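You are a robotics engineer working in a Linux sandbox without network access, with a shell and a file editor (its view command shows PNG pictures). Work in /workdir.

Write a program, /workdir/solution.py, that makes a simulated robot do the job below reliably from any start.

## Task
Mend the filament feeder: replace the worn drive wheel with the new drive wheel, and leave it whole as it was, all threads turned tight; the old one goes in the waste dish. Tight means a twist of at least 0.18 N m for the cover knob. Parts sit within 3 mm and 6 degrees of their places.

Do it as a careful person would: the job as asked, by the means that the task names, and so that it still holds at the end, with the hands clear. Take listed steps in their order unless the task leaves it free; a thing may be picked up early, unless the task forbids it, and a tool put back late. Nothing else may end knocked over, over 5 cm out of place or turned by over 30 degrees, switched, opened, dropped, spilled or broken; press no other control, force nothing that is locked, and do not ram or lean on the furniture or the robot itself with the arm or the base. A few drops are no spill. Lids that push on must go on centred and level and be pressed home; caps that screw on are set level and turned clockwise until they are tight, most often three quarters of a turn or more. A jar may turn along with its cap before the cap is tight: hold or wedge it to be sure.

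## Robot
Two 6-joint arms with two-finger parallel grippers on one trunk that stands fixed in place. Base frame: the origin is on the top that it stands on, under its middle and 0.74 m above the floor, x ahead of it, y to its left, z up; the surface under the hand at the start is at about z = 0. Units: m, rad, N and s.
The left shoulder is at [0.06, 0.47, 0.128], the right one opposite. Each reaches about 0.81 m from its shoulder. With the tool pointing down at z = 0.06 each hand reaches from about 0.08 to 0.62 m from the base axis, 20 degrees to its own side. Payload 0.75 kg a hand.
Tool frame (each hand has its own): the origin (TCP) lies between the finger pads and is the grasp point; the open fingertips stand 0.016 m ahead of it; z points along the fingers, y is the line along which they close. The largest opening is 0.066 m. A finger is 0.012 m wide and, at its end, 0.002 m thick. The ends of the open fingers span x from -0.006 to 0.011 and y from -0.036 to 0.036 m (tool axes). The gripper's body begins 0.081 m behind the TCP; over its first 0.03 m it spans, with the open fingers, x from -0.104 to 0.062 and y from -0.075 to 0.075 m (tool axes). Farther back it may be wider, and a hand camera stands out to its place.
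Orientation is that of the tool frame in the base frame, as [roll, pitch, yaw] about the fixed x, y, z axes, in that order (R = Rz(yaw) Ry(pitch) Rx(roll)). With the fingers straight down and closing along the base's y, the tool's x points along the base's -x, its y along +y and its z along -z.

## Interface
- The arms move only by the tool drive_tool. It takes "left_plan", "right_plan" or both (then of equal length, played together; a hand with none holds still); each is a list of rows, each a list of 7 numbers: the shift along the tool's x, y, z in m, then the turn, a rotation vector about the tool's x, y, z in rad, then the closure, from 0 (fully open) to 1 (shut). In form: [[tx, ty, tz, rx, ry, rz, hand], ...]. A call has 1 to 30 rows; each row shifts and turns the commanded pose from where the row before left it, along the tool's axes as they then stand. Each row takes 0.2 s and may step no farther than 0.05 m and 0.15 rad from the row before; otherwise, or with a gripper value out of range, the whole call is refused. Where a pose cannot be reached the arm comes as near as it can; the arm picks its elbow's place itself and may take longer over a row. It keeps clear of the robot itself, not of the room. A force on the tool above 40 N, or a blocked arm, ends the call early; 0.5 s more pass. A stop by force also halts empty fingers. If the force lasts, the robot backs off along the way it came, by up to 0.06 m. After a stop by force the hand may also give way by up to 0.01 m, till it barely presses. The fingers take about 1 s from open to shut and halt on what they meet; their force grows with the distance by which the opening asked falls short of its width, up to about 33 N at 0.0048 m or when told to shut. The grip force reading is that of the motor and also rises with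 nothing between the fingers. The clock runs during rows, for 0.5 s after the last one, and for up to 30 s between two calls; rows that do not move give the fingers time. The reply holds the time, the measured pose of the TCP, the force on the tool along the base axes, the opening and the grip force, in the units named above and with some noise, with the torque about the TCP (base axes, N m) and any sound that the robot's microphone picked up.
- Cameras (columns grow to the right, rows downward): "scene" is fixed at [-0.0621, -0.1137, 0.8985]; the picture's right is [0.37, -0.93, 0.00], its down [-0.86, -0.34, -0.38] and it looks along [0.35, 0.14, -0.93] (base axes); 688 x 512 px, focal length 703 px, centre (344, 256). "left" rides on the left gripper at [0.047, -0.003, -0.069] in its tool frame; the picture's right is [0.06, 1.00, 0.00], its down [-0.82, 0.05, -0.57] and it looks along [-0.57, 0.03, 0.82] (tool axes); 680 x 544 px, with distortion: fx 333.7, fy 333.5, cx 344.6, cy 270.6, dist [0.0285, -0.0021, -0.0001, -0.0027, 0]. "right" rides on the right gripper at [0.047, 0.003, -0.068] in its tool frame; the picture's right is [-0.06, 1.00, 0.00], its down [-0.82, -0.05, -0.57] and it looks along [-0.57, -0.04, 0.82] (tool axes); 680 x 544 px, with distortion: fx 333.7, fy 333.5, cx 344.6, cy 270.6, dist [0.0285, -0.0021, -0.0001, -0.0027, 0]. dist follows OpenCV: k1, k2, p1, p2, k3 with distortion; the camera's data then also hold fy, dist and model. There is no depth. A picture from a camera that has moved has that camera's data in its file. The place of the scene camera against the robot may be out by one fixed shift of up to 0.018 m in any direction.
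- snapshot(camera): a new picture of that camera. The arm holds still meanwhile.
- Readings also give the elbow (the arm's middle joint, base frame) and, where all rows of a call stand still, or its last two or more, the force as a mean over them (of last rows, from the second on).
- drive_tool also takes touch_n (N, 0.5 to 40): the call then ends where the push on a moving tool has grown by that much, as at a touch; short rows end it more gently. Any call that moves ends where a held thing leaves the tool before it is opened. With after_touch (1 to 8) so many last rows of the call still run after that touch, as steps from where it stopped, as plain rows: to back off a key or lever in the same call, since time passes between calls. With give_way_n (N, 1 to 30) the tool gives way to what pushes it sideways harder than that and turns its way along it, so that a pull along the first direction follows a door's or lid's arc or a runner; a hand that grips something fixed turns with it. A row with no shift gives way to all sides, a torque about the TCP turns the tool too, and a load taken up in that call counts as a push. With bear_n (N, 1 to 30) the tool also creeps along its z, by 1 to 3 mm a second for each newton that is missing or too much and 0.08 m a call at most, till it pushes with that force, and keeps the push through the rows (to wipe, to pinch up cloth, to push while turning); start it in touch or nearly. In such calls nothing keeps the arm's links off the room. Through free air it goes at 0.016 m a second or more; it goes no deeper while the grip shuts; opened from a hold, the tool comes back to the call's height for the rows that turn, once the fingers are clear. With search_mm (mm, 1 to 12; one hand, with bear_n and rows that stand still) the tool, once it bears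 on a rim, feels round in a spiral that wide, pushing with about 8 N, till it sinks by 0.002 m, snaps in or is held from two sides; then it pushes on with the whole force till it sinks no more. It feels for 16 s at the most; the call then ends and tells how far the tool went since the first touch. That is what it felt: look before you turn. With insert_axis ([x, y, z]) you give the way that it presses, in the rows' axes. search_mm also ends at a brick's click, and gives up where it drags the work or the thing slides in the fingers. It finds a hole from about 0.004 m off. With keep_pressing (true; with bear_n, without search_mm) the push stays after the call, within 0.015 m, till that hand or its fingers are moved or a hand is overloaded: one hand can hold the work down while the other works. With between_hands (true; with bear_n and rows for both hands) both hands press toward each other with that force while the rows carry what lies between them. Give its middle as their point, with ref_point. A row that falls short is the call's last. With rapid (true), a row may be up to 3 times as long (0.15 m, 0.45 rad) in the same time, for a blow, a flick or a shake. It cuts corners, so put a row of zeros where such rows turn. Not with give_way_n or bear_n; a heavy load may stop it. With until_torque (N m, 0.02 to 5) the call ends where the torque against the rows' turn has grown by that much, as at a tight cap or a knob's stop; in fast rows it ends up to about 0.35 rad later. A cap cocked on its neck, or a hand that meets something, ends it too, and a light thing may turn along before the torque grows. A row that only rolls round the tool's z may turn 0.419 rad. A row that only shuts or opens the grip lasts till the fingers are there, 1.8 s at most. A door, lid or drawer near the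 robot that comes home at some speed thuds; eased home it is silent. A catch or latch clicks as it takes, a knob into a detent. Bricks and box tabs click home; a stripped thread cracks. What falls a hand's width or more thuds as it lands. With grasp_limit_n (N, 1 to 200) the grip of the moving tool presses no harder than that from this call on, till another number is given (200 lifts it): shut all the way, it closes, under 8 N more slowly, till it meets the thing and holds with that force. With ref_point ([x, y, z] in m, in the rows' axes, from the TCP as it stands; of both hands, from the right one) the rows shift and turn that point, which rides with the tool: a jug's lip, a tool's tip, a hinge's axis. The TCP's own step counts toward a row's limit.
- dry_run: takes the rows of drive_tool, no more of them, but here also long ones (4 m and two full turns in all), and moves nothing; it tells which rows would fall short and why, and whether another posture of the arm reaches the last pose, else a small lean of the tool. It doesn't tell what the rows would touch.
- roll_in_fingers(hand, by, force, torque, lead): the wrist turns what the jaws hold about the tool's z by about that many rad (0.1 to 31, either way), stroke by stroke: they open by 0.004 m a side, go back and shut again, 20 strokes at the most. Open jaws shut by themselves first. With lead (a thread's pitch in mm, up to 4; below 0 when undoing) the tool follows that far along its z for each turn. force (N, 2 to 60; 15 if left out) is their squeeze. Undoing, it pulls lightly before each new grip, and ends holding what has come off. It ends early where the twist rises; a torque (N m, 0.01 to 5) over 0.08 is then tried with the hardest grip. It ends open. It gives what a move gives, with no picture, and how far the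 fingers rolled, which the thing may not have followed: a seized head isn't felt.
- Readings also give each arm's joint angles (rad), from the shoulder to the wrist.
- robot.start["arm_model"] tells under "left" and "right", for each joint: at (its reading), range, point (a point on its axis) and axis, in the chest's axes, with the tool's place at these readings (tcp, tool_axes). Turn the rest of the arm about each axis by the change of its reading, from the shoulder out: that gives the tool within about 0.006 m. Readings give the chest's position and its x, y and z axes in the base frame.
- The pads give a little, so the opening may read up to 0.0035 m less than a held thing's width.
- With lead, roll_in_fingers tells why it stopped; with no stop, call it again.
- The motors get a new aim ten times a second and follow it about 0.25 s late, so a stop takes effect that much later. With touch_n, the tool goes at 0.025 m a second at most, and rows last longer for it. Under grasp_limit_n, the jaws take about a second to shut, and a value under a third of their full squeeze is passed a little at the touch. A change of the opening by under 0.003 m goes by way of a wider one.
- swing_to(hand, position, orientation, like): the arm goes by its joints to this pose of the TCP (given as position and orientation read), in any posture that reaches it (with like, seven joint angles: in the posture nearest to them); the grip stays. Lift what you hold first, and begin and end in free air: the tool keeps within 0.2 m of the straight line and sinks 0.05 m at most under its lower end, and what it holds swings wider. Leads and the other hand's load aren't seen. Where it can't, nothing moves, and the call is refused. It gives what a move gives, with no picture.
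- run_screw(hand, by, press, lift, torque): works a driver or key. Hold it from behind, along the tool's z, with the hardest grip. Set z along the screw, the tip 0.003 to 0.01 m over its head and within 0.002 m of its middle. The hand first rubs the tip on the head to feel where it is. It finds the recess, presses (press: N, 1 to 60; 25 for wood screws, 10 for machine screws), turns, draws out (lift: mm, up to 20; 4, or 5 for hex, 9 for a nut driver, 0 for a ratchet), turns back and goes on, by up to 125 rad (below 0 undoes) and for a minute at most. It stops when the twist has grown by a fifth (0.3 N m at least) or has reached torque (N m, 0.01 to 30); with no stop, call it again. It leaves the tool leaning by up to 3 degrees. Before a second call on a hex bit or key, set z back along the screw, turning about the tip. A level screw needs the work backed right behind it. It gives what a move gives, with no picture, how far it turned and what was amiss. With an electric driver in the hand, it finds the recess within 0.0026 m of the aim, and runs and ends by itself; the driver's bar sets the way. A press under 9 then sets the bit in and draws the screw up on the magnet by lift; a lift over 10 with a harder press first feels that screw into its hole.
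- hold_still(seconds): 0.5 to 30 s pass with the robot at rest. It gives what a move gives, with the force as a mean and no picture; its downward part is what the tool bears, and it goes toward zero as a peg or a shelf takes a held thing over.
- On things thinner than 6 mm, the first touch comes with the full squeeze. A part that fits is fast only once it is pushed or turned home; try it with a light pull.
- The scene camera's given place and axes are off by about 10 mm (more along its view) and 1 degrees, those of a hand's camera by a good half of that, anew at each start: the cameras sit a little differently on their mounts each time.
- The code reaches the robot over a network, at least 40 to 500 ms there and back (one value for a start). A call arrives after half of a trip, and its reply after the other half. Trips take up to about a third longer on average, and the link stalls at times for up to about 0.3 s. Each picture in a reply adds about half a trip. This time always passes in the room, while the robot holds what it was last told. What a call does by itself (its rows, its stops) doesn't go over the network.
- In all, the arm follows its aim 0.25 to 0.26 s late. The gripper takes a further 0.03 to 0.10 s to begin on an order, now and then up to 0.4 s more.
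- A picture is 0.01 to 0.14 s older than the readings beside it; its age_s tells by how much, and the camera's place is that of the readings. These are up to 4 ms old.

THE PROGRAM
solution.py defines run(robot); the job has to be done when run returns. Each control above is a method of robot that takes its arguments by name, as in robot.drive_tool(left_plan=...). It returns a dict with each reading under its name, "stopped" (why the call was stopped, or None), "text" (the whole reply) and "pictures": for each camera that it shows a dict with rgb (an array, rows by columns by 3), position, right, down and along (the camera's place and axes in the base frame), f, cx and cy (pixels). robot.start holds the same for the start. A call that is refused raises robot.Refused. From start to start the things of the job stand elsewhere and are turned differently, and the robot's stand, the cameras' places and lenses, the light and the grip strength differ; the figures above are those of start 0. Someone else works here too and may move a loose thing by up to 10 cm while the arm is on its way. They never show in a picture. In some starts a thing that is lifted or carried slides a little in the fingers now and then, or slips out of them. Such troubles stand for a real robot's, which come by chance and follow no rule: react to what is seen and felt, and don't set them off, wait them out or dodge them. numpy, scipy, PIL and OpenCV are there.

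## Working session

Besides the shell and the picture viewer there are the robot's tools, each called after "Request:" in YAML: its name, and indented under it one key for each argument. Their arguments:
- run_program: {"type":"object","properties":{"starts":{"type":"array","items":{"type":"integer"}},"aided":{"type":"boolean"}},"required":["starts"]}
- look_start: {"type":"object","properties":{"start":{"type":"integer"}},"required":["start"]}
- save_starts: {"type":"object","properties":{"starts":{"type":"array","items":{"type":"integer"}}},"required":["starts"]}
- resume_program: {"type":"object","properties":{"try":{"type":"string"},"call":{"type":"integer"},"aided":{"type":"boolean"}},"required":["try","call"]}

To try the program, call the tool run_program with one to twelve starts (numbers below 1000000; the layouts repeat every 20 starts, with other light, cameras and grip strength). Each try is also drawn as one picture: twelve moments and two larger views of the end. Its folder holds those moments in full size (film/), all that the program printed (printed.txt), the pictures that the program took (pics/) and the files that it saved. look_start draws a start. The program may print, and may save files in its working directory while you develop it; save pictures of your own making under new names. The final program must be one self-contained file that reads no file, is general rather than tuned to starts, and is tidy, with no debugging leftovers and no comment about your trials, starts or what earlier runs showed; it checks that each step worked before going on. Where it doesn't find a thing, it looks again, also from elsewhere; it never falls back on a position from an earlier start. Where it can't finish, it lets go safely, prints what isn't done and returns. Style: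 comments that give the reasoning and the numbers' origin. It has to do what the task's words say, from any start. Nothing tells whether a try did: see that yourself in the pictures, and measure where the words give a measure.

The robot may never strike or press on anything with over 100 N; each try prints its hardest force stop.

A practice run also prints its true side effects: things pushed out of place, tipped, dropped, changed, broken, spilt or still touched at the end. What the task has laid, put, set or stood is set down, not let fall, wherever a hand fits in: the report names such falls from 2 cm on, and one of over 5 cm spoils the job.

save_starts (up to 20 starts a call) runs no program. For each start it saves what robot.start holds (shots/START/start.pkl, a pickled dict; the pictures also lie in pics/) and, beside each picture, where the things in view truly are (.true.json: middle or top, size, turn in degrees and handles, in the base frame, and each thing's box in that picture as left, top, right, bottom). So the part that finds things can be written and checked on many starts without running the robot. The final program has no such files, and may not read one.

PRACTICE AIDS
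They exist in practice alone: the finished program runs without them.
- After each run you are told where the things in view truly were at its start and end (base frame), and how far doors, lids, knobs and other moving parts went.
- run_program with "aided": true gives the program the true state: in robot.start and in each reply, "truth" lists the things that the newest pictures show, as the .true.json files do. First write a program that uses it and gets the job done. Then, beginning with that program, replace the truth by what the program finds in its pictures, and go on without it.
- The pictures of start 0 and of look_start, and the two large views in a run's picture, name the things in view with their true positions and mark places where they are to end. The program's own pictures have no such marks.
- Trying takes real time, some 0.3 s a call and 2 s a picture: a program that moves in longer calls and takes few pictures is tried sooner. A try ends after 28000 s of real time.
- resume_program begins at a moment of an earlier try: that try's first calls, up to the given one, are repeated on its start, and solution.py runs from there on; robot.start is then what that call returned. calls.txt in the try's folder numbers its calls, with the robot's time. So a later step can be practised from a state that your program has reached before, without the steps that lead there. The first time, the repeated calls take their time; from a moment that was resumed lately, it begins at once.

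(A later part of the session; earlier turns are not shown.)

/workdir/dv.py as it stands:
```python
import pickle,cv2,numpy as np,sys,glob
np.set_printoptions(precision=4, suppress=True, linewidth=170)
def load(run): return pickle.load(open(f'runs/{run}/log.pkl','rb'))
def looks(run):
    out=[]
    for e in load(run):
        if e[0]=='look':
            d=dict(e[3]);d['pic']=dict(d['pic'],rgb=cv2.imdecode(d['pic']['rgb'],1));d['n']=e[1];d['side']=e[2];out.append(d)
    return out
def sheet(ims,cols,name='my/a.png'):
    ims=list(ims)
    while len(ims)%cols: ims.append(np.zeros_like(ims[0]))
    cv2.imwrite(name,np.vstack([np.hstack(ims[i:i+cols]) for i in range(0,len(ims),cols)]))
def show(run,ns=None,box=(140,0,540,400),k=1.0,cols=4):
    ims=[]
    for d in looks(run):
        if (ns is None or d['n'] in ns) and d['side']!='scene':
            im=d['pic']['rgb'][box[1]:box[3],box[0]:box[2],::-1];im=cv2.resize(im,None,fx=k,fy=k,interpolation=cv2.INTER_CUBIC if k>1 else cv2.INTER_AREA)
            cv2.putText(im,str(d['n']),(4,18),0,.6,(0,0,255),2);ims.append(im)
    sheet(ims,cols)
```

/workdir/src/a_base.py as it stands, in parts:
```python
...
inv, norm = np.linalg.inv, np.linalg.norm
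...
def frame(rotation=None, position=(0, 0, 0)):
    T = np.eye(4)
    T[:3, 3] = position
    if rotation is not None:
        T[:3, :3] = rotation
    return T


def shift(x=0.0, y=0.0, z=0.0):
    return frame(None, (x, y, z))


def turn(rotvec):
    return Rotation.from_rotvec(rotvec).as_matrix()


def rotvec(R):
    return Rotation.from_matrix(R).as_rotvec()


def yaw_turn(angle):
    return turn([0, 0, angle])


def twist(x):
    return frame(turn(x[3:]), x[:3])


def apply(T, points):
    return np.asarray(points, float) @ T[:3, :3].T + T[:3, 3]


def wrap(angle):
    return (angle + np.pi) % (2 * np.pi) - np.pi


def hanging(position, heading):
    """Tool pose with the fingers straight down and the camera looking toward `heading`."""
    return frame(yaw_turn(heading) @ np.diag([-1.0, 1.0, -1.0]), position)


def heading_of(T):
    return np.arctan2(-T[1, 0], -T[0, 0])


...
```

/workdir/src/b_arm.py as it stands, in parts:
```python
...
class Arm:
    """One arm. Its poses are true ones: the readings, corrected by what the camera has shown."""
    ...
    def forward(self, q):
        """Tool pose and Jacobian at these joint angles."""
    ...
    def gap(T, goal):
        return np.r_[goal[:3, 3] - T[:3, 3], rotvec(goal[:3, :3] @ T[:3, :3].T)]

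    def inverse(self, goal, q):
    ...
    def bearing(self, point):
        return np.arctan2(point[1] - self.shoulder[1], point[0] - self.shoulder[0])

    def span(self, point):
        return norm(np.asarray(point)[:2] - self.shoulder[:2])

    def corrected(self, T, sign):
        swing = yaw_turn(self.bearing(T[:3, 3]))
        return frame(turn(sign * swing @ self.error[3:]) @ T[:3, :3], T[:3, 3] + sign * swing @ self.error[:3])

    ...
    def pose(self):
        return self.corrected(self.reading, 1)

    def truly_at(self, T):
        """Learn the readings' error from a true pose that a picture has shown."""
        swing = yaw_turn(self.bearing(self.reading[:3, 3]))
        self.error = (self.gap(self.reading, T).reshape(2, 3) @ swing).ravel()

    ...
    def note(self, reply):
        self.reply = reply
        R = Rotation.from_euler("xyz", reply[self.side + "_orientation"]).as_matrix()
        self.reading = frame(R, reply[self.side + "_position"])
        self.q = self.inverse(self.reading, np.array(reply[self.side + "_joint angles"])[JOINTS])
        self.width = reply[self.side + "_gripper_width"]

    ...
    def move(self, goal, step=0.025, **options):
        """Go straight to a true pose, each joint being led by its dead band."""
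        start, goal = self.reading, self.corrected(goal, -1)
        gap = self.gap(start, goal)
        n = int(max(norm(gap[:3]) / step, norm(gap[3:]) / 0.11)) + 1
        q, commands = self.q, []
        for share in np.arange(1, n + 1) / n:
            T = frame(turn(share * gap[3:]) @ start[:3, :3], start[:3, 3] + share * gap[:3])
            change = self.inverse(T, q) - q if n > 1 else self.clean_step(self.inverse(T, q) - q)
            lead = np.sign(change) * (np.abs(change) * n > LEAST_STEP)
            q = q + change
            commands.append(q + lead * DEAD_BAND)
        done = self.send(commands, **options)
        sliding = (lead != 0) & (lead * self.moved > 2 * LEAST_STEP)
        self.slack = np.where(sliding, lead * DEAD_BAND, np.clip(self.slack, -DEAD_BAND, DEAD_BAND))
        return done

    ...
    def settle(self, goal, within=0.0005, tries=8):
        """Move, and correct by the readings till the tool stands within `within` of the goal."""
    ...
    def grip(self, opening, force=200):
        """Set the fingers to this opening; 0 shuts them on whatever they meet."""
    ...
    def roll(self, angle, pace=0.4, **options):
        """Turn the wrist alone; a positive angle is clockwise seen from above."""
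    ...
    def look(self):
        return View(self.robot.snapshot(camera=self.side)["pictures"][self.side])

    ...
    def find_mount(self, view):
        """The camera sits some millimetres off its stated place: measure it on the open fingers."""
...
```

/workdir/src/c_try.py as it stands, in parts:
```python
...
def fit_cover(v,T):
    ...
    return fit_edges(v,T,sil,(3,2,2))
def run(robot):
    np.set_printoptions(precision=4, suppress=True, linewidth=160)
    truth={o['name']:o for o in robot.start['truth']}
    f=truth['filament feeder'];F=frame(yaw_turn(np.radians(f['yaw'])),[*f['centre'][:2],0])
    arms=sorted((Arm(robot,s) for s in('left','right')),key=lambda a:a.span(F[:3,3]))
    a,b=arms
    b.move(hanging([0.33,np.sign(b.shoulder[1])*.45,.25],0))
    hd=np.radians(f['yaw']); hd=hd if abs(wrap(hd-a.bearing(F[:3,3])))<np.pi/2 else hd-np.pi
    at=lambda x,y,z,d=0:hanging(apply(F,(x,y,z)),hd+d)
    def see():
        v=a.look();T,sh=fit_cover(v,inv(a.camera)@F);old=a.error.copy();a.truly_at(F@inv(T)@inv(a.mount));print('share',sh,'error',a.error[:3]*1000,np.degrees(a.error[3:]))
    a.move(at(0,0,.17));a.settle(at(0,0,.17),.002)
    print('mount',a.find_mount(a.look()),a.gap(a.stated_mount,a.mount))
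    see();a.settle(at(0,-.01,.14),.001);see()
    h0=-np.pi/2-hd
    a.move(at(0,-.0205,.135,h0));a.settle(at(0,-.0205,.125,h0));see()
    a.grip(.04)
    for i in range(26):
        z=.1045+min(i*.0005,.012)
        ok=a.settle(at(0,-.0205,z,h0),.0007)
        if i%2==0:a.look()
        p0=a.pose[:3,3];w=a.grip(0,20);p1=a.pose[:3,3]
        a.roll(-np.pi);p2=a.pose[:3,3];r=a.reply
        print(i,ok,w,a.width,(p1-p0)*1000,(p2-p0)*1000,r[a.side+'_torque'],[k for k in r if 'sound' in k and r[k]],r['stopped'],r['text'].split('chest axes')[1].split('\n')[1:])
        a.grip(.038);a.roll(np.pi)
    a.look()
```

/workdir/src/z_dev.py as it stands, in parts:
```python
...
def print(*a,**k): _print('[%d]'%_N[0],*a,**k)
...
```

```bash
cd /workdir; cat > t1.py <<'E'
from dv import *
L=load('009_start1')
for e in L:
    if e[0]=='call' and 7<=e[1]<=48 and e[2]=='drive_tool':
        r=e[4];side='right' if 'right_plan' in e[3] else 'left'
        rows=np.array(e[3].get(side+'_plan',[[0]*7]))
        print(e[1],side[0],len(rows),np.round(rows[:,:6].sum(0)*1000,1),round(rows[-1,6],2),'->',r[side+'_position'],r[side+'_joint angles'][-1],r[side+'_gripper_width'],r[side+'_grasp_force'],r[side+'_force'],r['stopped'])
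for e in L:
    if e[0]=='call' and e[1] in (11,12,28,30): print(e[4]['text'])
print(L[40][4].keys())
import pickle;print(pickle.load(open('shots/1/start.pkl','rb'))['arm_model']['right'])
E
python3 t1.py
```

```text
7 r 3 [  3.6  -9.5  47.9 -63.6  23.8  30.4] 0.0 -> [0.2214, -0.0159, 0.1429] -0.846 0.0659 0.1 [0.3, 1.0, 3.7] None
8 r 2 [ -5.7  -0.7  -1.7  10.4 -11.1  -3.8] 0.0 -> [0.2206, -0.0138, 0.1401] -0.846 0.0659 0.0 [-4.2, -11.2, -1.7] None
10 r 25 [   11.1    -3.8     3.5    -9.      9.9 -2618.2] 0.0 -> [0.2297, -0.0082, 0.1368] -3.056 0.0659 0.0 [-3.9, -12.1, -3.5] None
11 r 5 [  -1.3    0.2   14.2   12.   -10.8 -416.9] 0.0 -> [0.2297, -0.0081, 0.1369] -3.058 0.0659 0.0 [-4.4, -12.0, -3.4] None
12 r 5 [   0.1    0.9   10.7    8.3   -4.6 -415.3] 0.0 -> [0.2288, -0.0074, 0.137] -3.058 0.0659 0.1 [-2.8, -6.9, -1.9] None
13 r 5 [  -0.3    1.9   10.8    8.4   -4.6 -414.3] 0.0 -> [0.228, -0.007, 0.1368] -3.058 0.0659 0.1 [-1.8, -7.7, -0.7] None
14 r 5 [  -0.5    2.8   10.6    8.4   -4.5 -412.3] 0.0 -> [0.2279, -0.007, 0.1367] -3.06 0.0659 0.0 [0.3, 0.0, 2.0] None
15 r 5 [  -0.4    2.9   10.5   13.5   -3.4 -408.3] 0.0 -> [0.2271, -0.0068, 0.1365] -3.06 0.0659 0.1 [-0.4, -2.2, 1.4] None
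16 r 5 [  -0.4    3.7   10.3   13.6   -3.4 -407.3] 0.0 -> [0.226, -0.0064, 0.1366] -3.06 0.0659 0.1 [0.1, -2.5, 1.0] None
17 r 5 [  -0.5    4.8   10.4   13.7   -3.3 -405.3] 0.0 -> [0.2254, -0.0063, 0.1365] -3.06 0.0659 0.1 [-0.7, -3.8, 1.3] None
18 r 5 [  -0.4    5.4   10.3   17.8   -2.4 -402.3] 0.0 -> [0.2253, -0.0063, 0.1364] -3.06 0.0659 0.1 [-0.8, -3.1, 0.9] None
20 r 3 [0. 0. 0. 0. 0. 0.] 0.39 -> [0.2249, -0.0066, 0.1362] -3.06 0.04 0.1 [-3.6, -13.3, -4.2] None
21 r 5 [   1.5    4.5   31.    10.6   21.5 -400.9] 0.39 -> [0.2233, -0.0057, 0.1365] -3.06 0.04 0.1 [-1.7, -6.5, -1.1] None
22 r 5 [   1.3    6.4   31.1   19.6   27.  -393.7] 0.39 -> [0.2228, -0.0054, 0.1364] -3.06 0.04 0.1 [-0.8, -3.1, 0.3] None
23 r 5 [   0.5    7.    31.    21.5   27.1 -393.6] 0.39 -> [0.2213, -0.0037, 0.1349] -3.06 0.04 0.0 [0.9, 1.8, 1.5] None
24 r 5 [  -0.8    8.8   29.6   31.    21.8 -382.4] 0.39 -> [0.22, -0.0035, 0.1336] -3.058 0.04 0.1 [2.7, 7.9, 4.1] None
25 r 5 [  -0.7   10.1   28.3   31.    21.8 -382.4] 0.39 -> [0.2192, -0.0026, 0.1327] -3.058 0.04 0.1 [3.4, 9.5, 4.2] None
26 r 5 [  -1.4   11.    27.4   35.8   18.7 -379.3] 0.39 -> [0.2186, -0.0031, 0.1315] -3.06 0.04 0.0 [3.7, 12.0, 2.8] None
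27 r 5 [  -0.7   11.4   26.2   39.4   21.5 -374.2] 0.39 -> [0.2172, -0.0027, 0.1315] -3.06 0.04 0.1 [2.5, 7.2, -0.3] None
28 r 5 [  -0.8   12.9   26.2   39.5   21.5 -372.2] 0.39 -> [0.2161, -0.0024, 0.1311] -3.06 0.04 0.0 [4.7, 14.2, 2.3] None
30 r 3 [0. 0. 0. 0. 0. 0.] 1.0 -> [0.2159, -0.0024, 0.1294] -3.06 0.0 11.5 [3.3, 8.1, -0.7] None
31 r 9 [    0.      0.      0.      0.      0.  -3141.6] 1.0 -> [0.2154, -0.0022, 0.1297] -3.058 0.0 11.5 [2.7, 7.3, -1.1] None
32 r 3 [0. 0. 0. 0. 0. 0.] 0.42 -> [0.2153, -0.0025, 0.1298] -3.058 0.0381 0.1 [-2.7, -6.9, -2.7] None
33 r 9 [   0.     0.     0.     0.     0.  3141.6] 0.42 -> [0.2152, -0.0014, 0.1301] 0.079 0.0381 0.0 [1.9, 5.8, -2.0] None
34 r 27 [ -11.3   -0.7    6.5  -51.1   56.5 2780. ] 0.42 -> [0.227, -0.0037, 0.1229] 2.81 0.0381 0.1 [5.2, 14.0, 1.2] None
35 r 2 [ -2.8   3.1  32.2  24.9 -67.3  -0. ] 0.42 -> [0.2298, -0.0067, 0.106] 2.803 0.0381 0.1 [-5.3, -12.0, -2.3] None
36 r 3 [0. 0. 0. 0. 0. 0.] 1.0 -> [0.2297, -0.0063, 0.1061] 2.801 0.0262 19.0 [-3.1, -7.8, 1.0] None
37 r 9 [    0.      0.      0.      0.      0.  -3141.6] 1.0 -> [0.2305, -0.0084, 0.106] -0.333 0.0253 19.3 [-2.8, -8.0, 1.9] None
38 r 3 [0. 0. 0. 0. 0. 0.] 0.42 -> [0.2304, -0.0085, 0.106] -0.333 0.0384 0.1 [0.9, 3.0, 1.0] None
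39 r 9 [   0.     0.     0.     0.     0.  3141.6] 0.42 -> [0.2311, -0.0063, 0.1063] 2.796 0.0384 0.1 [-1.6, -2.5, 1.3] None
40 r 2 [ -0.   -2.6 -15.5 -15.6  30.7   6.5] 0.42 -> [0.2298, -0.0058, 0.1062] 2.81 0.0384 0.2 [2.8, 6.8, -1.7] None
42 r 3 [0. 0. 0. 0. 0. 0.] 1.0 -> [0.2304, -0.0059, 0.1065] 2.81 0.0253 19.2 [6.1, 13.3, 0.5] None
43 r 9 [    0.      0.      0.      0.      0.  -3141.6] 1.0 -> [0.2312, -0.0078, 0.1067] -0.326 0.0253 18.5 [3.4, 6.6, 0.3] None
44 r 3 [0. 0. 0. 0. 0. 0.] 0.42 -> [0.2293, -0.0071, 0.1072] -0.328 0.0384 0.1 [1.6, 2.9, -1.9] None
45 r 9 [   0.     0.     0.     0.     0.  3141.6] 0.42 -> [0.2294, -0.006, 0.1077] 2.812 0.0384 0.0 [2.8, 7.5, -0.6] None
46 r 3 [0. 0. 0. 0. 0. 0.] 1.0 -> [0.2311, -0.0062, 0.1076] 2.813 0.0253 18.3 [2.5, 5.5, -0.1] None
47 r 9 [    0.      0.      0.      0.      0.  -3141.6] 1.0 -> [0.2313, -0.007, 0.108] -0.321 0.0253 18.3 [2.2, 3.3, -0.7] None
48 r 3 [0. 0. 0. 0. 0. 0.] 0.42 -> [0.2313, -0.007, 0.1079] -0.321 0.0384 0.1 [1.9, 4.0, 1.2] None
time_s: 20.7
left_position: [0.3258, 0.4509, 0.2496]
left_orientation: [-3.122, 0.004, -3.14]
left_force: [3.5, -0.1, -0.4]
left_torque: [0.03, -0.03, 0.03]
left_gripper_width: 0.0659
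left_grasp_force: 0.1
left_joint angles: [0.058, -0.307, 0.0, 1.82, 0.019, 1.623, 0.059]
left_elbow: [0.0259, 0.4719, 0.4319]
right_position: [0.2297, -0.0081, 0.1369]
right_orientation: [-3.129, 0.026, 1.128]
right_force: [-4.4, -12.0, -3.4]
right_torque: [0.21, -0.03, -0.03]
right_gripper_width: 0.0659
right_grasp_force: 0.0
right_joint angles: [1.213, 0.51, 0.0, 1.143, 0.014, 1.513, -3.058]
right_elbow: [0.1292, -0.2839, 0.361]
right hand out of reach, approached as far as the arm can: row 1 (row 1: joint 6 at its end (1 is at the shoulder); short by 0.006 m and 0.105 rad)
right joints allow a turn about the tool's z of: [6.109, 0.0]
chest position: [-0.0001, 0.0, 0.128]
chest axes: [[1.0, 0.0, 0.0], [0.0, 1.0, 0.0], [0.0, 0.0, 1.0]]
time_s: 21.6
left_position: [0.3258, 0.4509, 0.2497]
left_orientation: [-3.122, 0.005, -3.14]
left_force: [2.1, 0.1, 0.6]
left_torque: [0.06, 0.03, 0.02]
left_gripper_width: 0.0659
left_grasp_force: 0.1
left_joint angles: [0.058, -0.307, 0.0, 1.82, 0.019, 1.623, 0.059]
left_elbow: [0.0259, 0.4719, 0.4319]
right_position: [0.2288, -0.0074, 0.137]
right_orientation: [-3.129, 0.026, 1.129]
right_force: [-2.8, -6.9, -1.9]
right_torque: [0.13, -0.02, -0.02]
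right_gripper_width: 0.0659
right_grasp_force: 0.1
right_joint angles: [1.215, 0.51, 0.0, 1.143, 0.014, 1.513, -3.058]
right_elbow: [0.1292, -0.2839, 0.361]
right hand out of reach, approached as far as the arm can: row 1 (row 1: joint 6 at its end (1 is at the shoulder); short by 0.003 m and 0.105 rad)
right joints allow a turn about the tool's z of: [6.109, 0.0]
chest position: [-0.0001, 0.0, 0.128]
chest axes: [[1.0, 0.0, 0.0], [0.0, 1.0, 0.0], [0.0, 0.0, 1.0]]
time_s: 36.9
left_position: [0.3255, 0.4509, 0.2505]
left_orientation: [-3.122, 0.007, -3.14]
left_force: [2.2, -0.4, 1.2]
left_torque: [0.03, -0.03, 0.04]
left_gripper_width: 0.0659
left_grasp_force: 0.1
left_joint angles: [0.058, -0.311, 0.0, 1.82, 0.019, 1.623, 0.059]
left_elbow: [0.025, 0.4718, 0.432]
right_position: [0.2161, -0.0024, 0.1311]
right_orientation: [3.115, 0.02, 1.178]
right_force: [4.7, 14.2, 2.3]
right_torque: [-0.25, 0.17, 0.01]
right_gripper_width: 0.04
right_grasp_force: 0.0
right_joint angles: [1.258, 0.511, 0.0, 1.159, -0.024, 1.492, -3.06]
right_elbow: [0.1209, -0.281, 0.361]
right hand out of reach, approached as far as the arm can: row 1 (row 1: joint 6 at its end (1 is at the shoulder); short by 0.011 m and 0.105 rad)
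right joints allow a turn about the tool's z of: [6.109, 0.0]
chest position: [-0.0001, 0.0, 0.128]
chest axes: [[1.0, 0.0, 0.0], [0.0, 1.0, 0.0], [0.0, 0.0, 1.0]]
time_s: 39.8
left_position: [0.3255, 0.4509, 0.2506]
left_orientation: [-3.122, 0.007, -3.14]
left_force: [1.5, 0.1, -0.4]
left_mean force: [1.82, -0.2, 0.22]
left_torque: [0.02, 0.01, 0.01]
left_gripper_width: 0.0659
left_grasp_force: 0.0
left_joint angles: [0.058, -0.311, 0.0, 1.82, 0.019, 1.623, 0.059]
left_elbow: [0.025, 0.4718, 0.432]
right_position: [0.2159, -0.0024, 0.1294]
right_orientation: [3.115, 0.017, 1.178]
right_force: [3.3, 8.1, -0.7]
right_mean force: [3.93, 11.11, 0.68]
right_torque: [-0.04, 0.07, 0.01]
right_gripper_width: 0.0
right_grasp_force: 11.5
right_joint angles: [1.258, 0.51, 0.0, 1.168, -0.024, 1.484, -3.06]
right_elbow: [0.1209, -0.281, 0.361]
right joints allow a turn about the tool's z of: [6.109, 0.0]
chest position: [-0.0001, 0.0, 0.128]
chest axes: [[1.0, 0.0, 0.0], [0.0, 1.0, 0.0], [0.0, 0.0, 1.0]]
dict_keys(['stopped', 'text', 'time_s', 'left_position', 'left_orientation', 'left_force', 'left_mean force', 'left_torque', 'left_gripper_width', 'left_grasp_force', 'left_joint angles', 'left_elbow', 'right_position', 'right_orientation', 'right_force', 'right_mean force', 'right_torque', 'right_gripper_width', 'right_grasp_force', 'right_joint angles', 'right_elbow', "right joints allow a turn about the tool's z of", 'chest position', 'chest axes'])
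{'at': [0.88401, 0.17802, 0.0, 1.33134, 0.0007, 1.64131, 0.88174], 'range': [[-3.05433, 3.05433], [-1.81514, 1.22173], [0.0, 0.0], [0.03491, 3.10669], [-3.05433, 3.05433], [-1.8326, 2.19911], [-3.05433, 3.05433]], 'point': [[0.06, -0.47, -0.048], [0.06, -0.47, 0.0], [0.06, -0.47, 0.0], [0.1308, -0.3836, 0.2848], [0.2574, -0.2292, 0.297], [0.3207, -0.1521, 0.3032], [0.3201, -0.1528, 0.1984]], 'axis': [[0.0, 0.0, 1.0], [-0.7732, 0.6341, 0.0], [0.0, 0.0, 0.0], [-0.7732, 0.6341, 0.0], [0.6329, 0.7718, 0.0614], [-0.7733, 0.6341, 0.0007], [-0.0063, -0.0065, -1.0]], 'slides': [False, False, False, False, False, False, False], 'tcp': [0.3195, -0.1534, 0.1034], 'tool_axes': [[-1.0, -0.0015, 0.0055], [-0.0015, 1.0, -0.0065], [-0.0055, -0.0065, -1.0]]}
```

View /workdir/my/a.png

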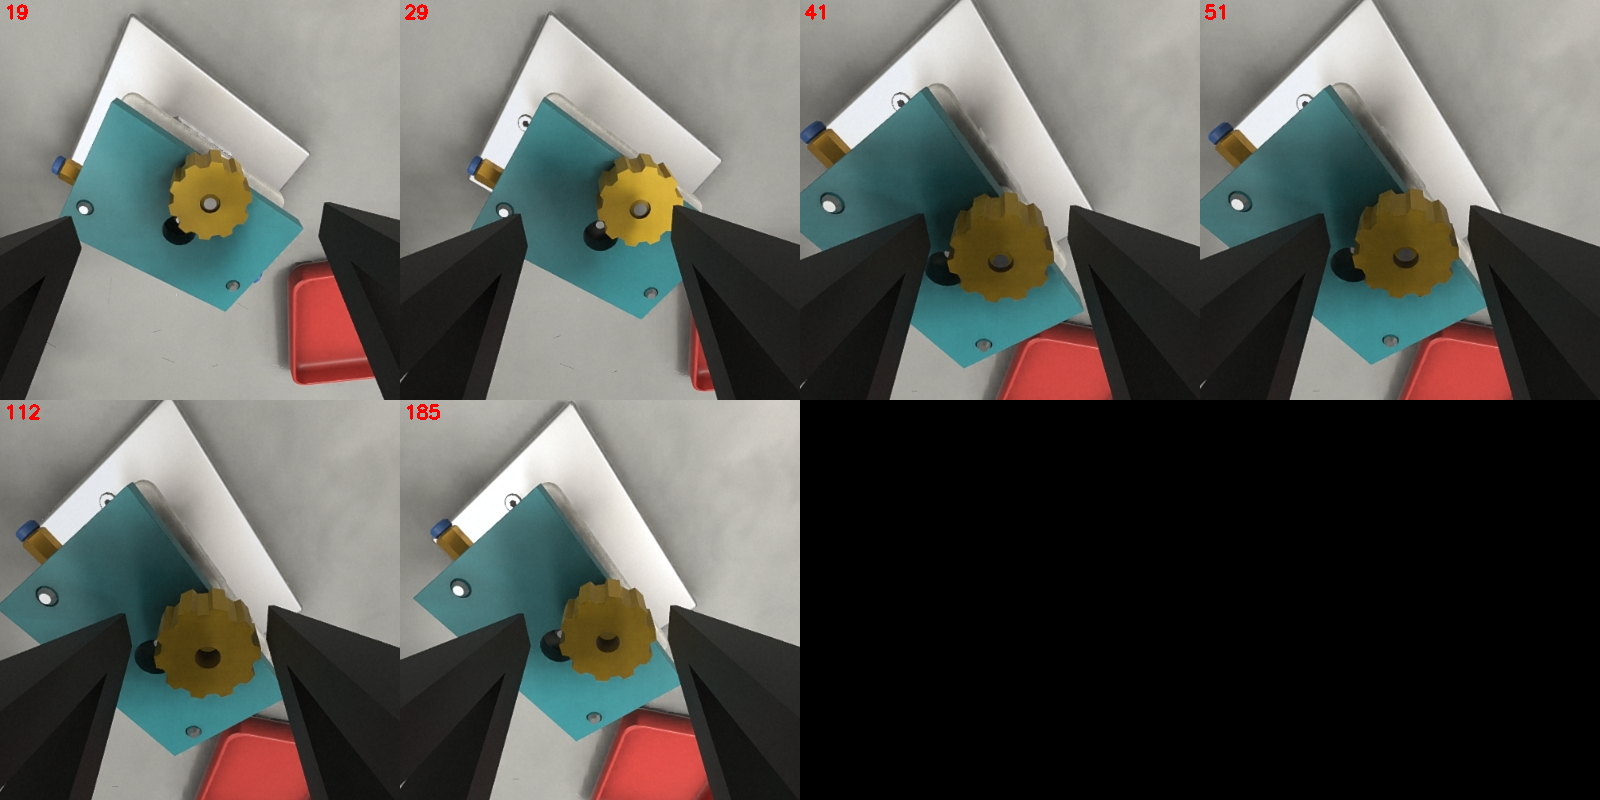

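```bash
cd /workdir; cat > t2.py <<'E'
# regress joint torque (from the wrench reading) on command-minus-reading
from dv import *
import pickle
exec(open('src/a_base.py').read());exec(open('src/b_arm.py').read())
class R: start=pickle.load(open('shots/1/start.pkl','rb'))
a=Arm(R,'right')
L=[e for e in load('009_start1') if e[0]=='call' and e[2]=='drive_tool' and 'right_plan' in e[3]]
T=None;D=[];TA=[];prev=None
for e in L:
    a.note(e[4]);r=e[4]
    w=np.r_[r['right_force'],r['right_torque']];tau=a.forward(a.q)[1].T@w
    if e[1]==35: T=a.reading.copy()
    elif T is not None:
        for row in e[3]['right_plan']: T=T@twist(np.array(row[:6]))
        D.append(a.inverse(T,a.q)-a.q);TA.append(tau)
D=np.array(D);TA=np.array(TA)
for n in (40,len(D)):
  for j in range(6):
    t=np.arange(n);A=np.c_[D[:n,j],np.ones(n),t/n];c=np.linalg.lstsq(A,TA[:n,j],rcond=None)[0]
    print(j,c,np.std(TA[:n,j]-A@c),np.std(TA[:n,j]),np.ptp(D[:n,j]))
E
python3 t2.py
```

```text
0 [-109.3375    0.3383   -0.2275] 0.2639227939536609 0.35769784025356155 0.010081705889334103
1 [-21.4912  -0.4605  -0.2252] 1.0072353700238228 1.0474360008289976 0.04277670377946452
2 [-294.291     2.0121    0.0003] 1.5351672130496867 1.9811497265782445 0.021453801477739898
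3 [-22.2216   0.0414  -0.089 ] 0.11932490550757431 0.1267755037613977 0.008056363738057952
4 [-47.0366  -0.6638   0.4306] 1.287674530600242 1.307004517975172 0.01826349508120173
5 [-3.7937  0.0095  0.0034] 0.020391419640240795 0.02553259719309637 0.015033833751408876
0 [-120.605     0.263    -0.0599] 0.3032460656635534 0.3900230628304167 0.010081705889334103
1 [-14.3795  -0.4514   0.2809] 0.8897181148264567 0.9007596419928392 0.04579214076439675
2 [-201.1389    1.3023   -0.0983] 1.4950625976496228 1.7688424593628134 0.02591874732517474
3 [-30.4864  -0.003   -0.1116] 0.13405316729134975 0.1543131549267857 0.013299820883149604
4 [-26.3221  -0.4607   0.5569] 1.0891763390614961 1.102389455805985 0.01981914589902045
5 [-2.9117  0.0096 -0.01  ] 0.02590313114248319 0.028053622173610335 0.015033833751408876
```

```bash
cd /workdir; python3 - <<'E'
s=open('src/b_arm.py').read()
old=s[s.index("        start, goal = self.reading, self.corrected(goal, -1)\n"):s.index("            change = self.inverse(T, q) - q if n > 1")]
new='''        start, goal = self.reading, self.corrected(goal, -1)
        # The wrist cannot roll past half a turn, so it may have to go the long way round.
        yaw = self.bearing(goal[:3, 3]) - self.q[0] - self.wrist_at(goal) + self.q[5]
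        way, lean = goal[:3, 3] - start[:3, 3], rotvec(yaw_turn(-yaw) @ goal[:3, :3] @ start[:3, :3].T)
        n = int(max(norm(way) / step, (abs(yaw) + norm(lean)) / 0.12)) + 1
        q, commands = self.q, []
        for share in np.arange(1, n + 1) / n:
            T = frame(yaw_turn(share * yaw) @ turn(share * lean) @ start[:3, :3], start[:3, 3] + share * way)
'''
s=s.replace(old,new)
s=s.replace('''    def span(self, point):''','''    def wrist_at(self, T):
        """About where the wrist's roll joint stands at this pose."""
        return wrap(self.bearing(T[:3, 3]) - heading_of(T))

    def span(self, point):''')
open('src/b_arm.py','w').write(s)
E
cat > src/z_dev.py <<'E'


import pickle as _pk, os as _os, time as _time
_run=run
def _pack(out):
    o=dict(out)
    if o.get('pictures'): o['pictures']={k:dict(p,rgb=cv2.imencode('.png',p['rgb'])[1]) for k,p in o['pictures'].items()}
    return o
def _unpack(out):
    o=dict(out)
    if o.get('pictures'): o['pictures']={k:dict(p,rgb=cv2.imdecode(p['rgb'],1)) for k,p in o['pictures'].items()}
    return o
class _Spy:
    def __init__(s,r):
        s.r=r;s.Refused=r.Refused;s.n=0;s.old={}
        s.start=r.start
        if REPLAY:
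            old=_pk.load(open('/workdir/runs/%s/log.pkl'%REPLAY[0],'rb'))
            s.old={e[1]:e for e in old if e[0]=='call' and e[1]<=REPLAY[1]}
            s.start=_unpack([e for e in old if e[0]=='start'][0][1])
        _LOG.append(('start',_pack(s.start)))
    def __getattr__(s,k):
        def f(**kw):
            s.n+=1;_N[0]=s.n
            if s.n in s.old:
                e=s.old[s.n];assert e[2]==k,('replay differs',s.n,e[2],k);_LOG.append(e);out=_unpack(e[4])
            else:
                out=getattr(s.r,k)(**kw);_LOG.append(('call',s.n,k,kw,_pack(out)))
            for ln in out.get('text','').split('\n'):
                if ln and not ln.startswith(('left_','right_','time_s','chest','left joints','right joints')) and k!='snapshot': print('   >',ln[:200])
            return out
        return f
_LOG=[];_N=[0]
_look=Arm.look
def _l(self):
    v=_look(self)
    _LOG.append(('look',_N[0],self.side,dict(pose=self.pose,mount=self.mount,reading=self.reading,width=self.width)))
    return v
Arm.look=_l
_print=print
def print(*a,**k): _print('[%d]'%_N[0],*a,**k)
def run(robot):
    np.set_printoptions(precision=4, suppress=True, linewidth=160)
    try: _run(_Spy(robot))
    finally: _pk.dump(_LOG,open('log.pkl','wb'))
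E
python3 - <<'E'
s=open('/workdir/dv.py').read()
s=s.replace('''    for e in load(run):
        if e[0]=='look':
            d=dict(e[3]);d['pic']=dict(d['pic'],rgb=cv2.imdecode(d['pic']['rgb'],1));d['n']=e[1];d['side']=e[2];out.append(d)
''','''    L=load(run);calls={e[1]:e for e in L if e[0]=='call'}
    for e in L:
        if e[0]=='look':
            d=dict(e[3]);p=d.get('pic') or calls[e[1]][4]['pictures'][e[2]]
            d['pic']=dict(p,rgb=cv2.imdecode(p['rgb'],1));d['n']=e[1];d['side']=e[2];d['truth']={o['name']:o for o in calls[e[1]][4].get('truth',[])};out.append(d)
''')
open('/workdir/dv.py','w').write(s)
E
python3 - <<'E'
s=open('/workdir/src/c_try.py').read()
s=s[:s.index('def run(robot)')]
s+='''
REPLAY=None
def run(robot):
    print(_os.getcwd(),_os.path.exists('/workdir/runs/009_start1/log.pkl'))
    truth={o['name']:o for o in robot.start['truth']}
    f=truth['filament feeder'];F=frame(yaw_turn(np.radians(f['yaw'])),[*f['centre'][:2],0])
    arms=sorted((Arm(robot,s) for s in('left','right')),key=lambda a:a.span(F[:3,3]))
    a,b=arms
    b.move(hanging([0.33,np.sign(b.shoulder[1])*.45,.25],0))
    hd=np.radians(f['yaw']); hd=hd if abs(wrap(hd))<np.pi/2 else wrap(hd-np.pi)
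    at=lambda x,y,z,h:hanging(apply(F,(x,y,z)),h)
    def see():
        v=a.look();T,sh=fit_cover(v,inv(a.camera)@F);a.truly_at(F@inv(T)@inv(a.mount));print('share',sh,'error',a.error[:3]*1000,np.degrees(a.error[3:]))
    a.move(at(0,0,.17,hd));a.settle(at(0,0,.17,hd),.002)
    print('mount',a.find_mount(a.look()),a.gap(a.stated_mount,a.mount))
    see()
    h0=np.clip(-np.pi/2,a.q[0]-2.9,a.q[0]+2.9-np.pi)
    a.move(at(0,-.0205,.135,h0));a.settle(at(0,-.0205,.125,h0),.001);see()
    a.grip(.04)
    for i in range(14):
        z=.1045+min(i*.0005,.006)
        ok=a.settle(at(0,-.0205,z,h0),.0007)
        if i in(0,1,2,3,8):see();a.settle(at(0,-.0205,z,h0),.0007)
        p0=a.pose[:3,3];w=a.grip(0,20);p1=a.pose[:3,3]
        a.roll(-np.pi);p2=a.pose[:3,3];r=a.reply
        print(i,ok,w,a.width,(p1-p0)*1000,(p2-p0)*1000,r[a.side+'_torque'])
        if i<13:a.grip(.038);a.roll(np.pi)
    a.look()
    a.move(shift(0,0,.03)@a.pose);a.look();print(a.width)
'''
open('/workdir/src/c_try.py','w').write(s)
E
cat src/a_base.py src/b_arm.py src/c_try.py src/z_dev.py > solution.py; python3 - <<'E'
import json,glob
for s in range(20):
    t={o['name']:o for o in json.load(open(glob.glob(f'/workdir/shots/{s}/pics/*scene*.true.json')[0]))['things']}
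    print(s,*[(k[:6],t[k]['centre'][:2],t[k]['yaw']) for k in('filament feeder','new drive wheel','waste dish','spares dish') if k in t])
E
```

```text
0 ('filame', [0.204, 0.061], 53.0) ('new dr', [0.347, 0.132], 132.0) ('waste ', [0.293, -0.105], 18.0) ('spares', [0.24, 0.253], 99.0)
1 ('filame', [0.211, -0.014], 120.0) ('new dr', [0.227, 0.134], 85.0) ('waste ', [0.269, -0.185], 72.0) ('spares', [0.325, 0.2], 67.0)
2 ('filame', [0.209, -0.031], 59.0) ('new dr', [0.064, 0.184], 18.0) ('waste ', [0.192, -0.23], 87.0) ('spares', [0.213, 0.242], 97.0)
3 ('filame', [0.167, -0.008], 99.0) ('new dr', [0.274, 0.238], -49.0) ('waste ', [0.155, -0.229], 75.0) ('spares', [0.145, 0.211], 107.0)
4 ('filame', [0.148, 0.016], 72.0) ('new dr', [0.15, -0.103], 180.0) ('waste ', [0.199, -0.28], 56.0) ('spares', [0.144, 0.183], 62.0)
5 ('filame', [0.173, 0.004], -46.0) ('new dr', [0.289, 0.028], -51.0) ('waste ', [0.226, 0.223], -111.0) ('spares', [0.197, -0.247], -53.0)
6 ('filame', [0.356, -0.095], 88.0) ('new dr', [0.234, 0.176], 68.0) ('waste ', [0.308, -0.247], 54.0) ('spares', [0.356, 0.165], 109.0)
7 ('filame', [0.214, -0.014], 118.0) ('new dr', [0.226, 0.235], -170.0) ('waste ', [0.228, -0.291], 96.0) ('spares', [0.303, 0.139], 83.0)
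8 ('filame', [0.145, 0.0], -54.0) ('new dr', [0.079, -0.213], -143.0) ('waste ', [0.141, 0.213], -89.0) ('spares', [0.212, -0.3], -83.0)
9 ('filame', [0.346, -0.071], 90.0) ('new dr', [0.157, 0.015], 85.0) ('waste ', [0.232, -0.277], 65.0) ('spares', [0.329, 0.188], 80.0)
10 ('filame', [0.233, -0.06], 49.0) ('new dr', [0.254, 0.157], -22.0) ('waste ', [0.252, -0.237], 82.0) ('spares', [0.226, 0.142], 106.0)
11 ('filame', [0.326, 0.031], -50.0) ('new dr', [0.29, -0.163], 20.0) ('waste ', [0.13, 0.172], -78.0) ('spares', [0.174, -0.294], -112.0)
12 ('filame', [0.228, -0.024], 139.0) ('new dr', [0.219, 0.183], 71.0) ('waste ', [0.302, -0.221], 101.0) ('spares', [0.309, 0.177], 77.0)
13 ('filame', [0.36, -0.088], 72.0) ('new dr', [0.128, 0.223], 152.0) ('waste ', [0.247, -0.253], 68.0) ('spares', [0.276, 0.187], 73.0)
14 ('filame', [0.277, -0.024], 58.0) ('new dr', [0.125, 0.089], -76.0) ('waste ', [0.321, -0.25], 93.0) ('spares', [0.273, 0.245], 113.0)
15 ('filame', [0.251, -0.042], 101.0) ('new dr', [0.356, -0.071], 40.0) ('waste ', [0.294, -0.251], 82.0) ('spares', [0.332, 0.169], 103.0)
16 ('filame', [0.229, -0.051], 39.0) ('new dr', [0.339, 0.189], 176.0) ('waste ', [0.25, -0.217], 67.0) ('spares', [0.231, 0.167], 61.0)
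17 ('filame', [0.136, -0.071], 72.0) ('new dr', [0.137, 0.093], 44.0) ('waste ', [0.258, -0.227], 103.0) ('spares', [0.259, 0.185], 118.0)
18 ('filame', [0.308, -0.013], 108.0) ('new dr', [0.28, 0.18], 58.0) ('waste ', [0.261, -0.168], 88.0) ('spares', [0.298, 0.14], 102.0)
19 ('filame', [0.367, -0.028], 122.0) ('new dr', [0.289, 0.228], -78.0) ('waste ', [0.3, -0.206], 82.0) ('spares', [0.3, 0.188], 64.0)
```

Request:
run_program:
  starts: [0]
  aided: true

```text
start 0: the program ran to its end; ended at 1360 s after 278 calls; force stops 0; side effects: fd nut is still touched; picture: runs/010_start0/film.png
truly, at the start (base frame, m): filament feeder middle [0.204, 0.061, 0.05], turned 53.0 degrees; new drive wheel middle [0.347, 0.132, 0.008], turned 132.0 degrees; feeder cover middle [0.205, 0.06, 0.082], turned 53.0 degrees; cover knob middle [0.22, 0.048, 0.092], turned 53.0 degrees; worn drive wheel middle [0.204, 0.061, 0.068], turned 53.0 degrees; waste top [0.293, -0.105, 0.004], turned 18.0 degrees; waste dish middle [0.293, -0.105, 0.011], turned 18.0 degrees; spares dish middle [0.24, 0.253, 0.007], turned 99.0 degrees
truly, at the end (base frame, m): filament feeder middle [0.212, 0.063, 0.05], turned 62.0 degrees; new drive wheel middle [0.347, 0.132, 0.008], turned 132.0 degrees; feeder cover middle [0.213, 0.063, 0.082], turned 62.0 degrees; cover knob middle [0.23, 0.054, 0.099], turned 61.0 degrees; waste top [0.293, -0.105, 0.004], turned 18.0 degrees; waste dish middle [0.293, -0.105, 0.011], turned 18.0 degrees; spares dish middle [0.24, 0.253, 0.007], turned 99.0 degrees; green wiping cloth middle [0.294, -0.732, 0.023], its own corners [[0.333, -0.837, 0.002], [0.329, -0.749, 0.001], [0.229, -0.653, 0.001], [0.322, -0.778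, 0.024]], 18% lying open
[0] /workdir/runs/010_start0 True
[9] mount True [ 0.0027  0.002   0.0011 -0.0013  0.0001  0.0023]
[10] share 0.8586956521739131 error [-4.9306  6.1478  2.674 ] [-1.3541  1.0144 -1.661 ]
[14] share 0.7701149425287356 error [-2.6415  3.5201  2.1007] [-1.4379  0.4943 -1.5839]
[32] share 0.6896551724137931 error [-2.6753  3.4148  2.2557] [-1.1631  0.6212 -1.462 ]
[50] 0 False 0.0256 0.0254 [ 1.9827  0.7106 -0.1   ] [ 2.6836 -1.4899  1.4   ] [-0.29, -0.15, -0.1]
[55] share 0.6839080459770115 error [-1.6189  1.6331  1.745 ] [-2.2342  1.8443 -3.1998]
[65] 1 True 0.0254 0.0254 [0.8955 0.4021 0.1   ] [ 0.9976 -1.1989  1.4   ] [0.24, 0.05, -0.02]
[68] share 0.6839080459770115 error [-0.9669 -0.3019  1.6917] [-2.3028  2.1665 -5.0837]
[86] 2 True 0.0255 0.0254 [1.3975 0.398  0.    ] [ 1.0983 -0.1014  0.2   ] [0.26, 0.09, -0.08]
[105] share 0.6847826086956522 error [-1.5464 -0.361   1.5214] [-2.6357  2.2368 -5.2533]
[109] 3 False 0.0255 0.0254 [-0.1994 -0.0996  0.1   ] [ 1.2973 -0.8018  1.4   ] [0.13, -0.12, -0.06]
[123] 4 True 0.0256 0.0255 [2.9904 1.3935 0.2   ] [ 2.196  -1.9027  1.2   ] [0.11, 0.21, -0.09]
[143] 5 False 0.0255 0.0255 [ 3.0916 -0.0057 -0.1   ] [ 2.8937 -1.5043  0.7   ] [0.19, -0.08, -0.07]
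[163] 6 False 0.0256 0.0256 [ 2.593  -0.0048  0.1   ] [2.7894 2.8928 0.2   ] [0.35, -0.04, -0.07]
[173] 7 True 0.0255 0.0255 [3.8886 0.7923 0.9   ] [3.6896 0.3929 1.1   ] [0.31, 0.27, -0.06]
[192] share 0.6781609195402298 error [-1.3637 -4.8662  1.8514] [-1.5413  1.4251 -8.3666]
[210] 8 False 0.0254 0.0254 [-1.0012 -0.2885  0.    ] [-1.1011  0.1109  0.2   ] [-0.06, -0.04, -0.06]
[230] 9 False 0.0254 0.0254 [-1.4017 -0.4835 -0.1   ] [-0.4014 -2.2865  0.3   ] [0.2, -0.03, -0.03]
[250] 10 False 0.0254 0.0254 [-0.5002  0.9015  0.1   ] [-0.3001  0.6006  0.4   ] [0.32, 0.08, 0.0]
[264] 11 True 0.0254 0.0254 [1.4018 0.7823 0.4   ] [ 1.9016 -0.9159  1.6   ] [-0.04, 0.03, -0.03]
[270] 12 True 0.0254 0.0254 [ 2.3028  0.8726 -0.2   ] [ 2.3025 -0.0237  0.3   ] [-0.26, -0.03, 0.01]
[274] 13 True 0.0254 0.0254 [2.0025 0.8756 0.4   ] [ 1.9015 -1.2147  1.1   ] [-0.03, -0.05, 0.01]
[276]    > left hand out of reach, approached as far as the arm can: row 2 (row 2: joint 6 at its end (1 is at the shoulder); short by 0.001 m and 0.122 rad)
[277]    > left hand out of reach, approached as far as the arm can: row 1 (row 1: joint 6 at its end (1 is at the shoulder); short by 0.001 m and 0.122 rad)
[278] 0.0254
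```

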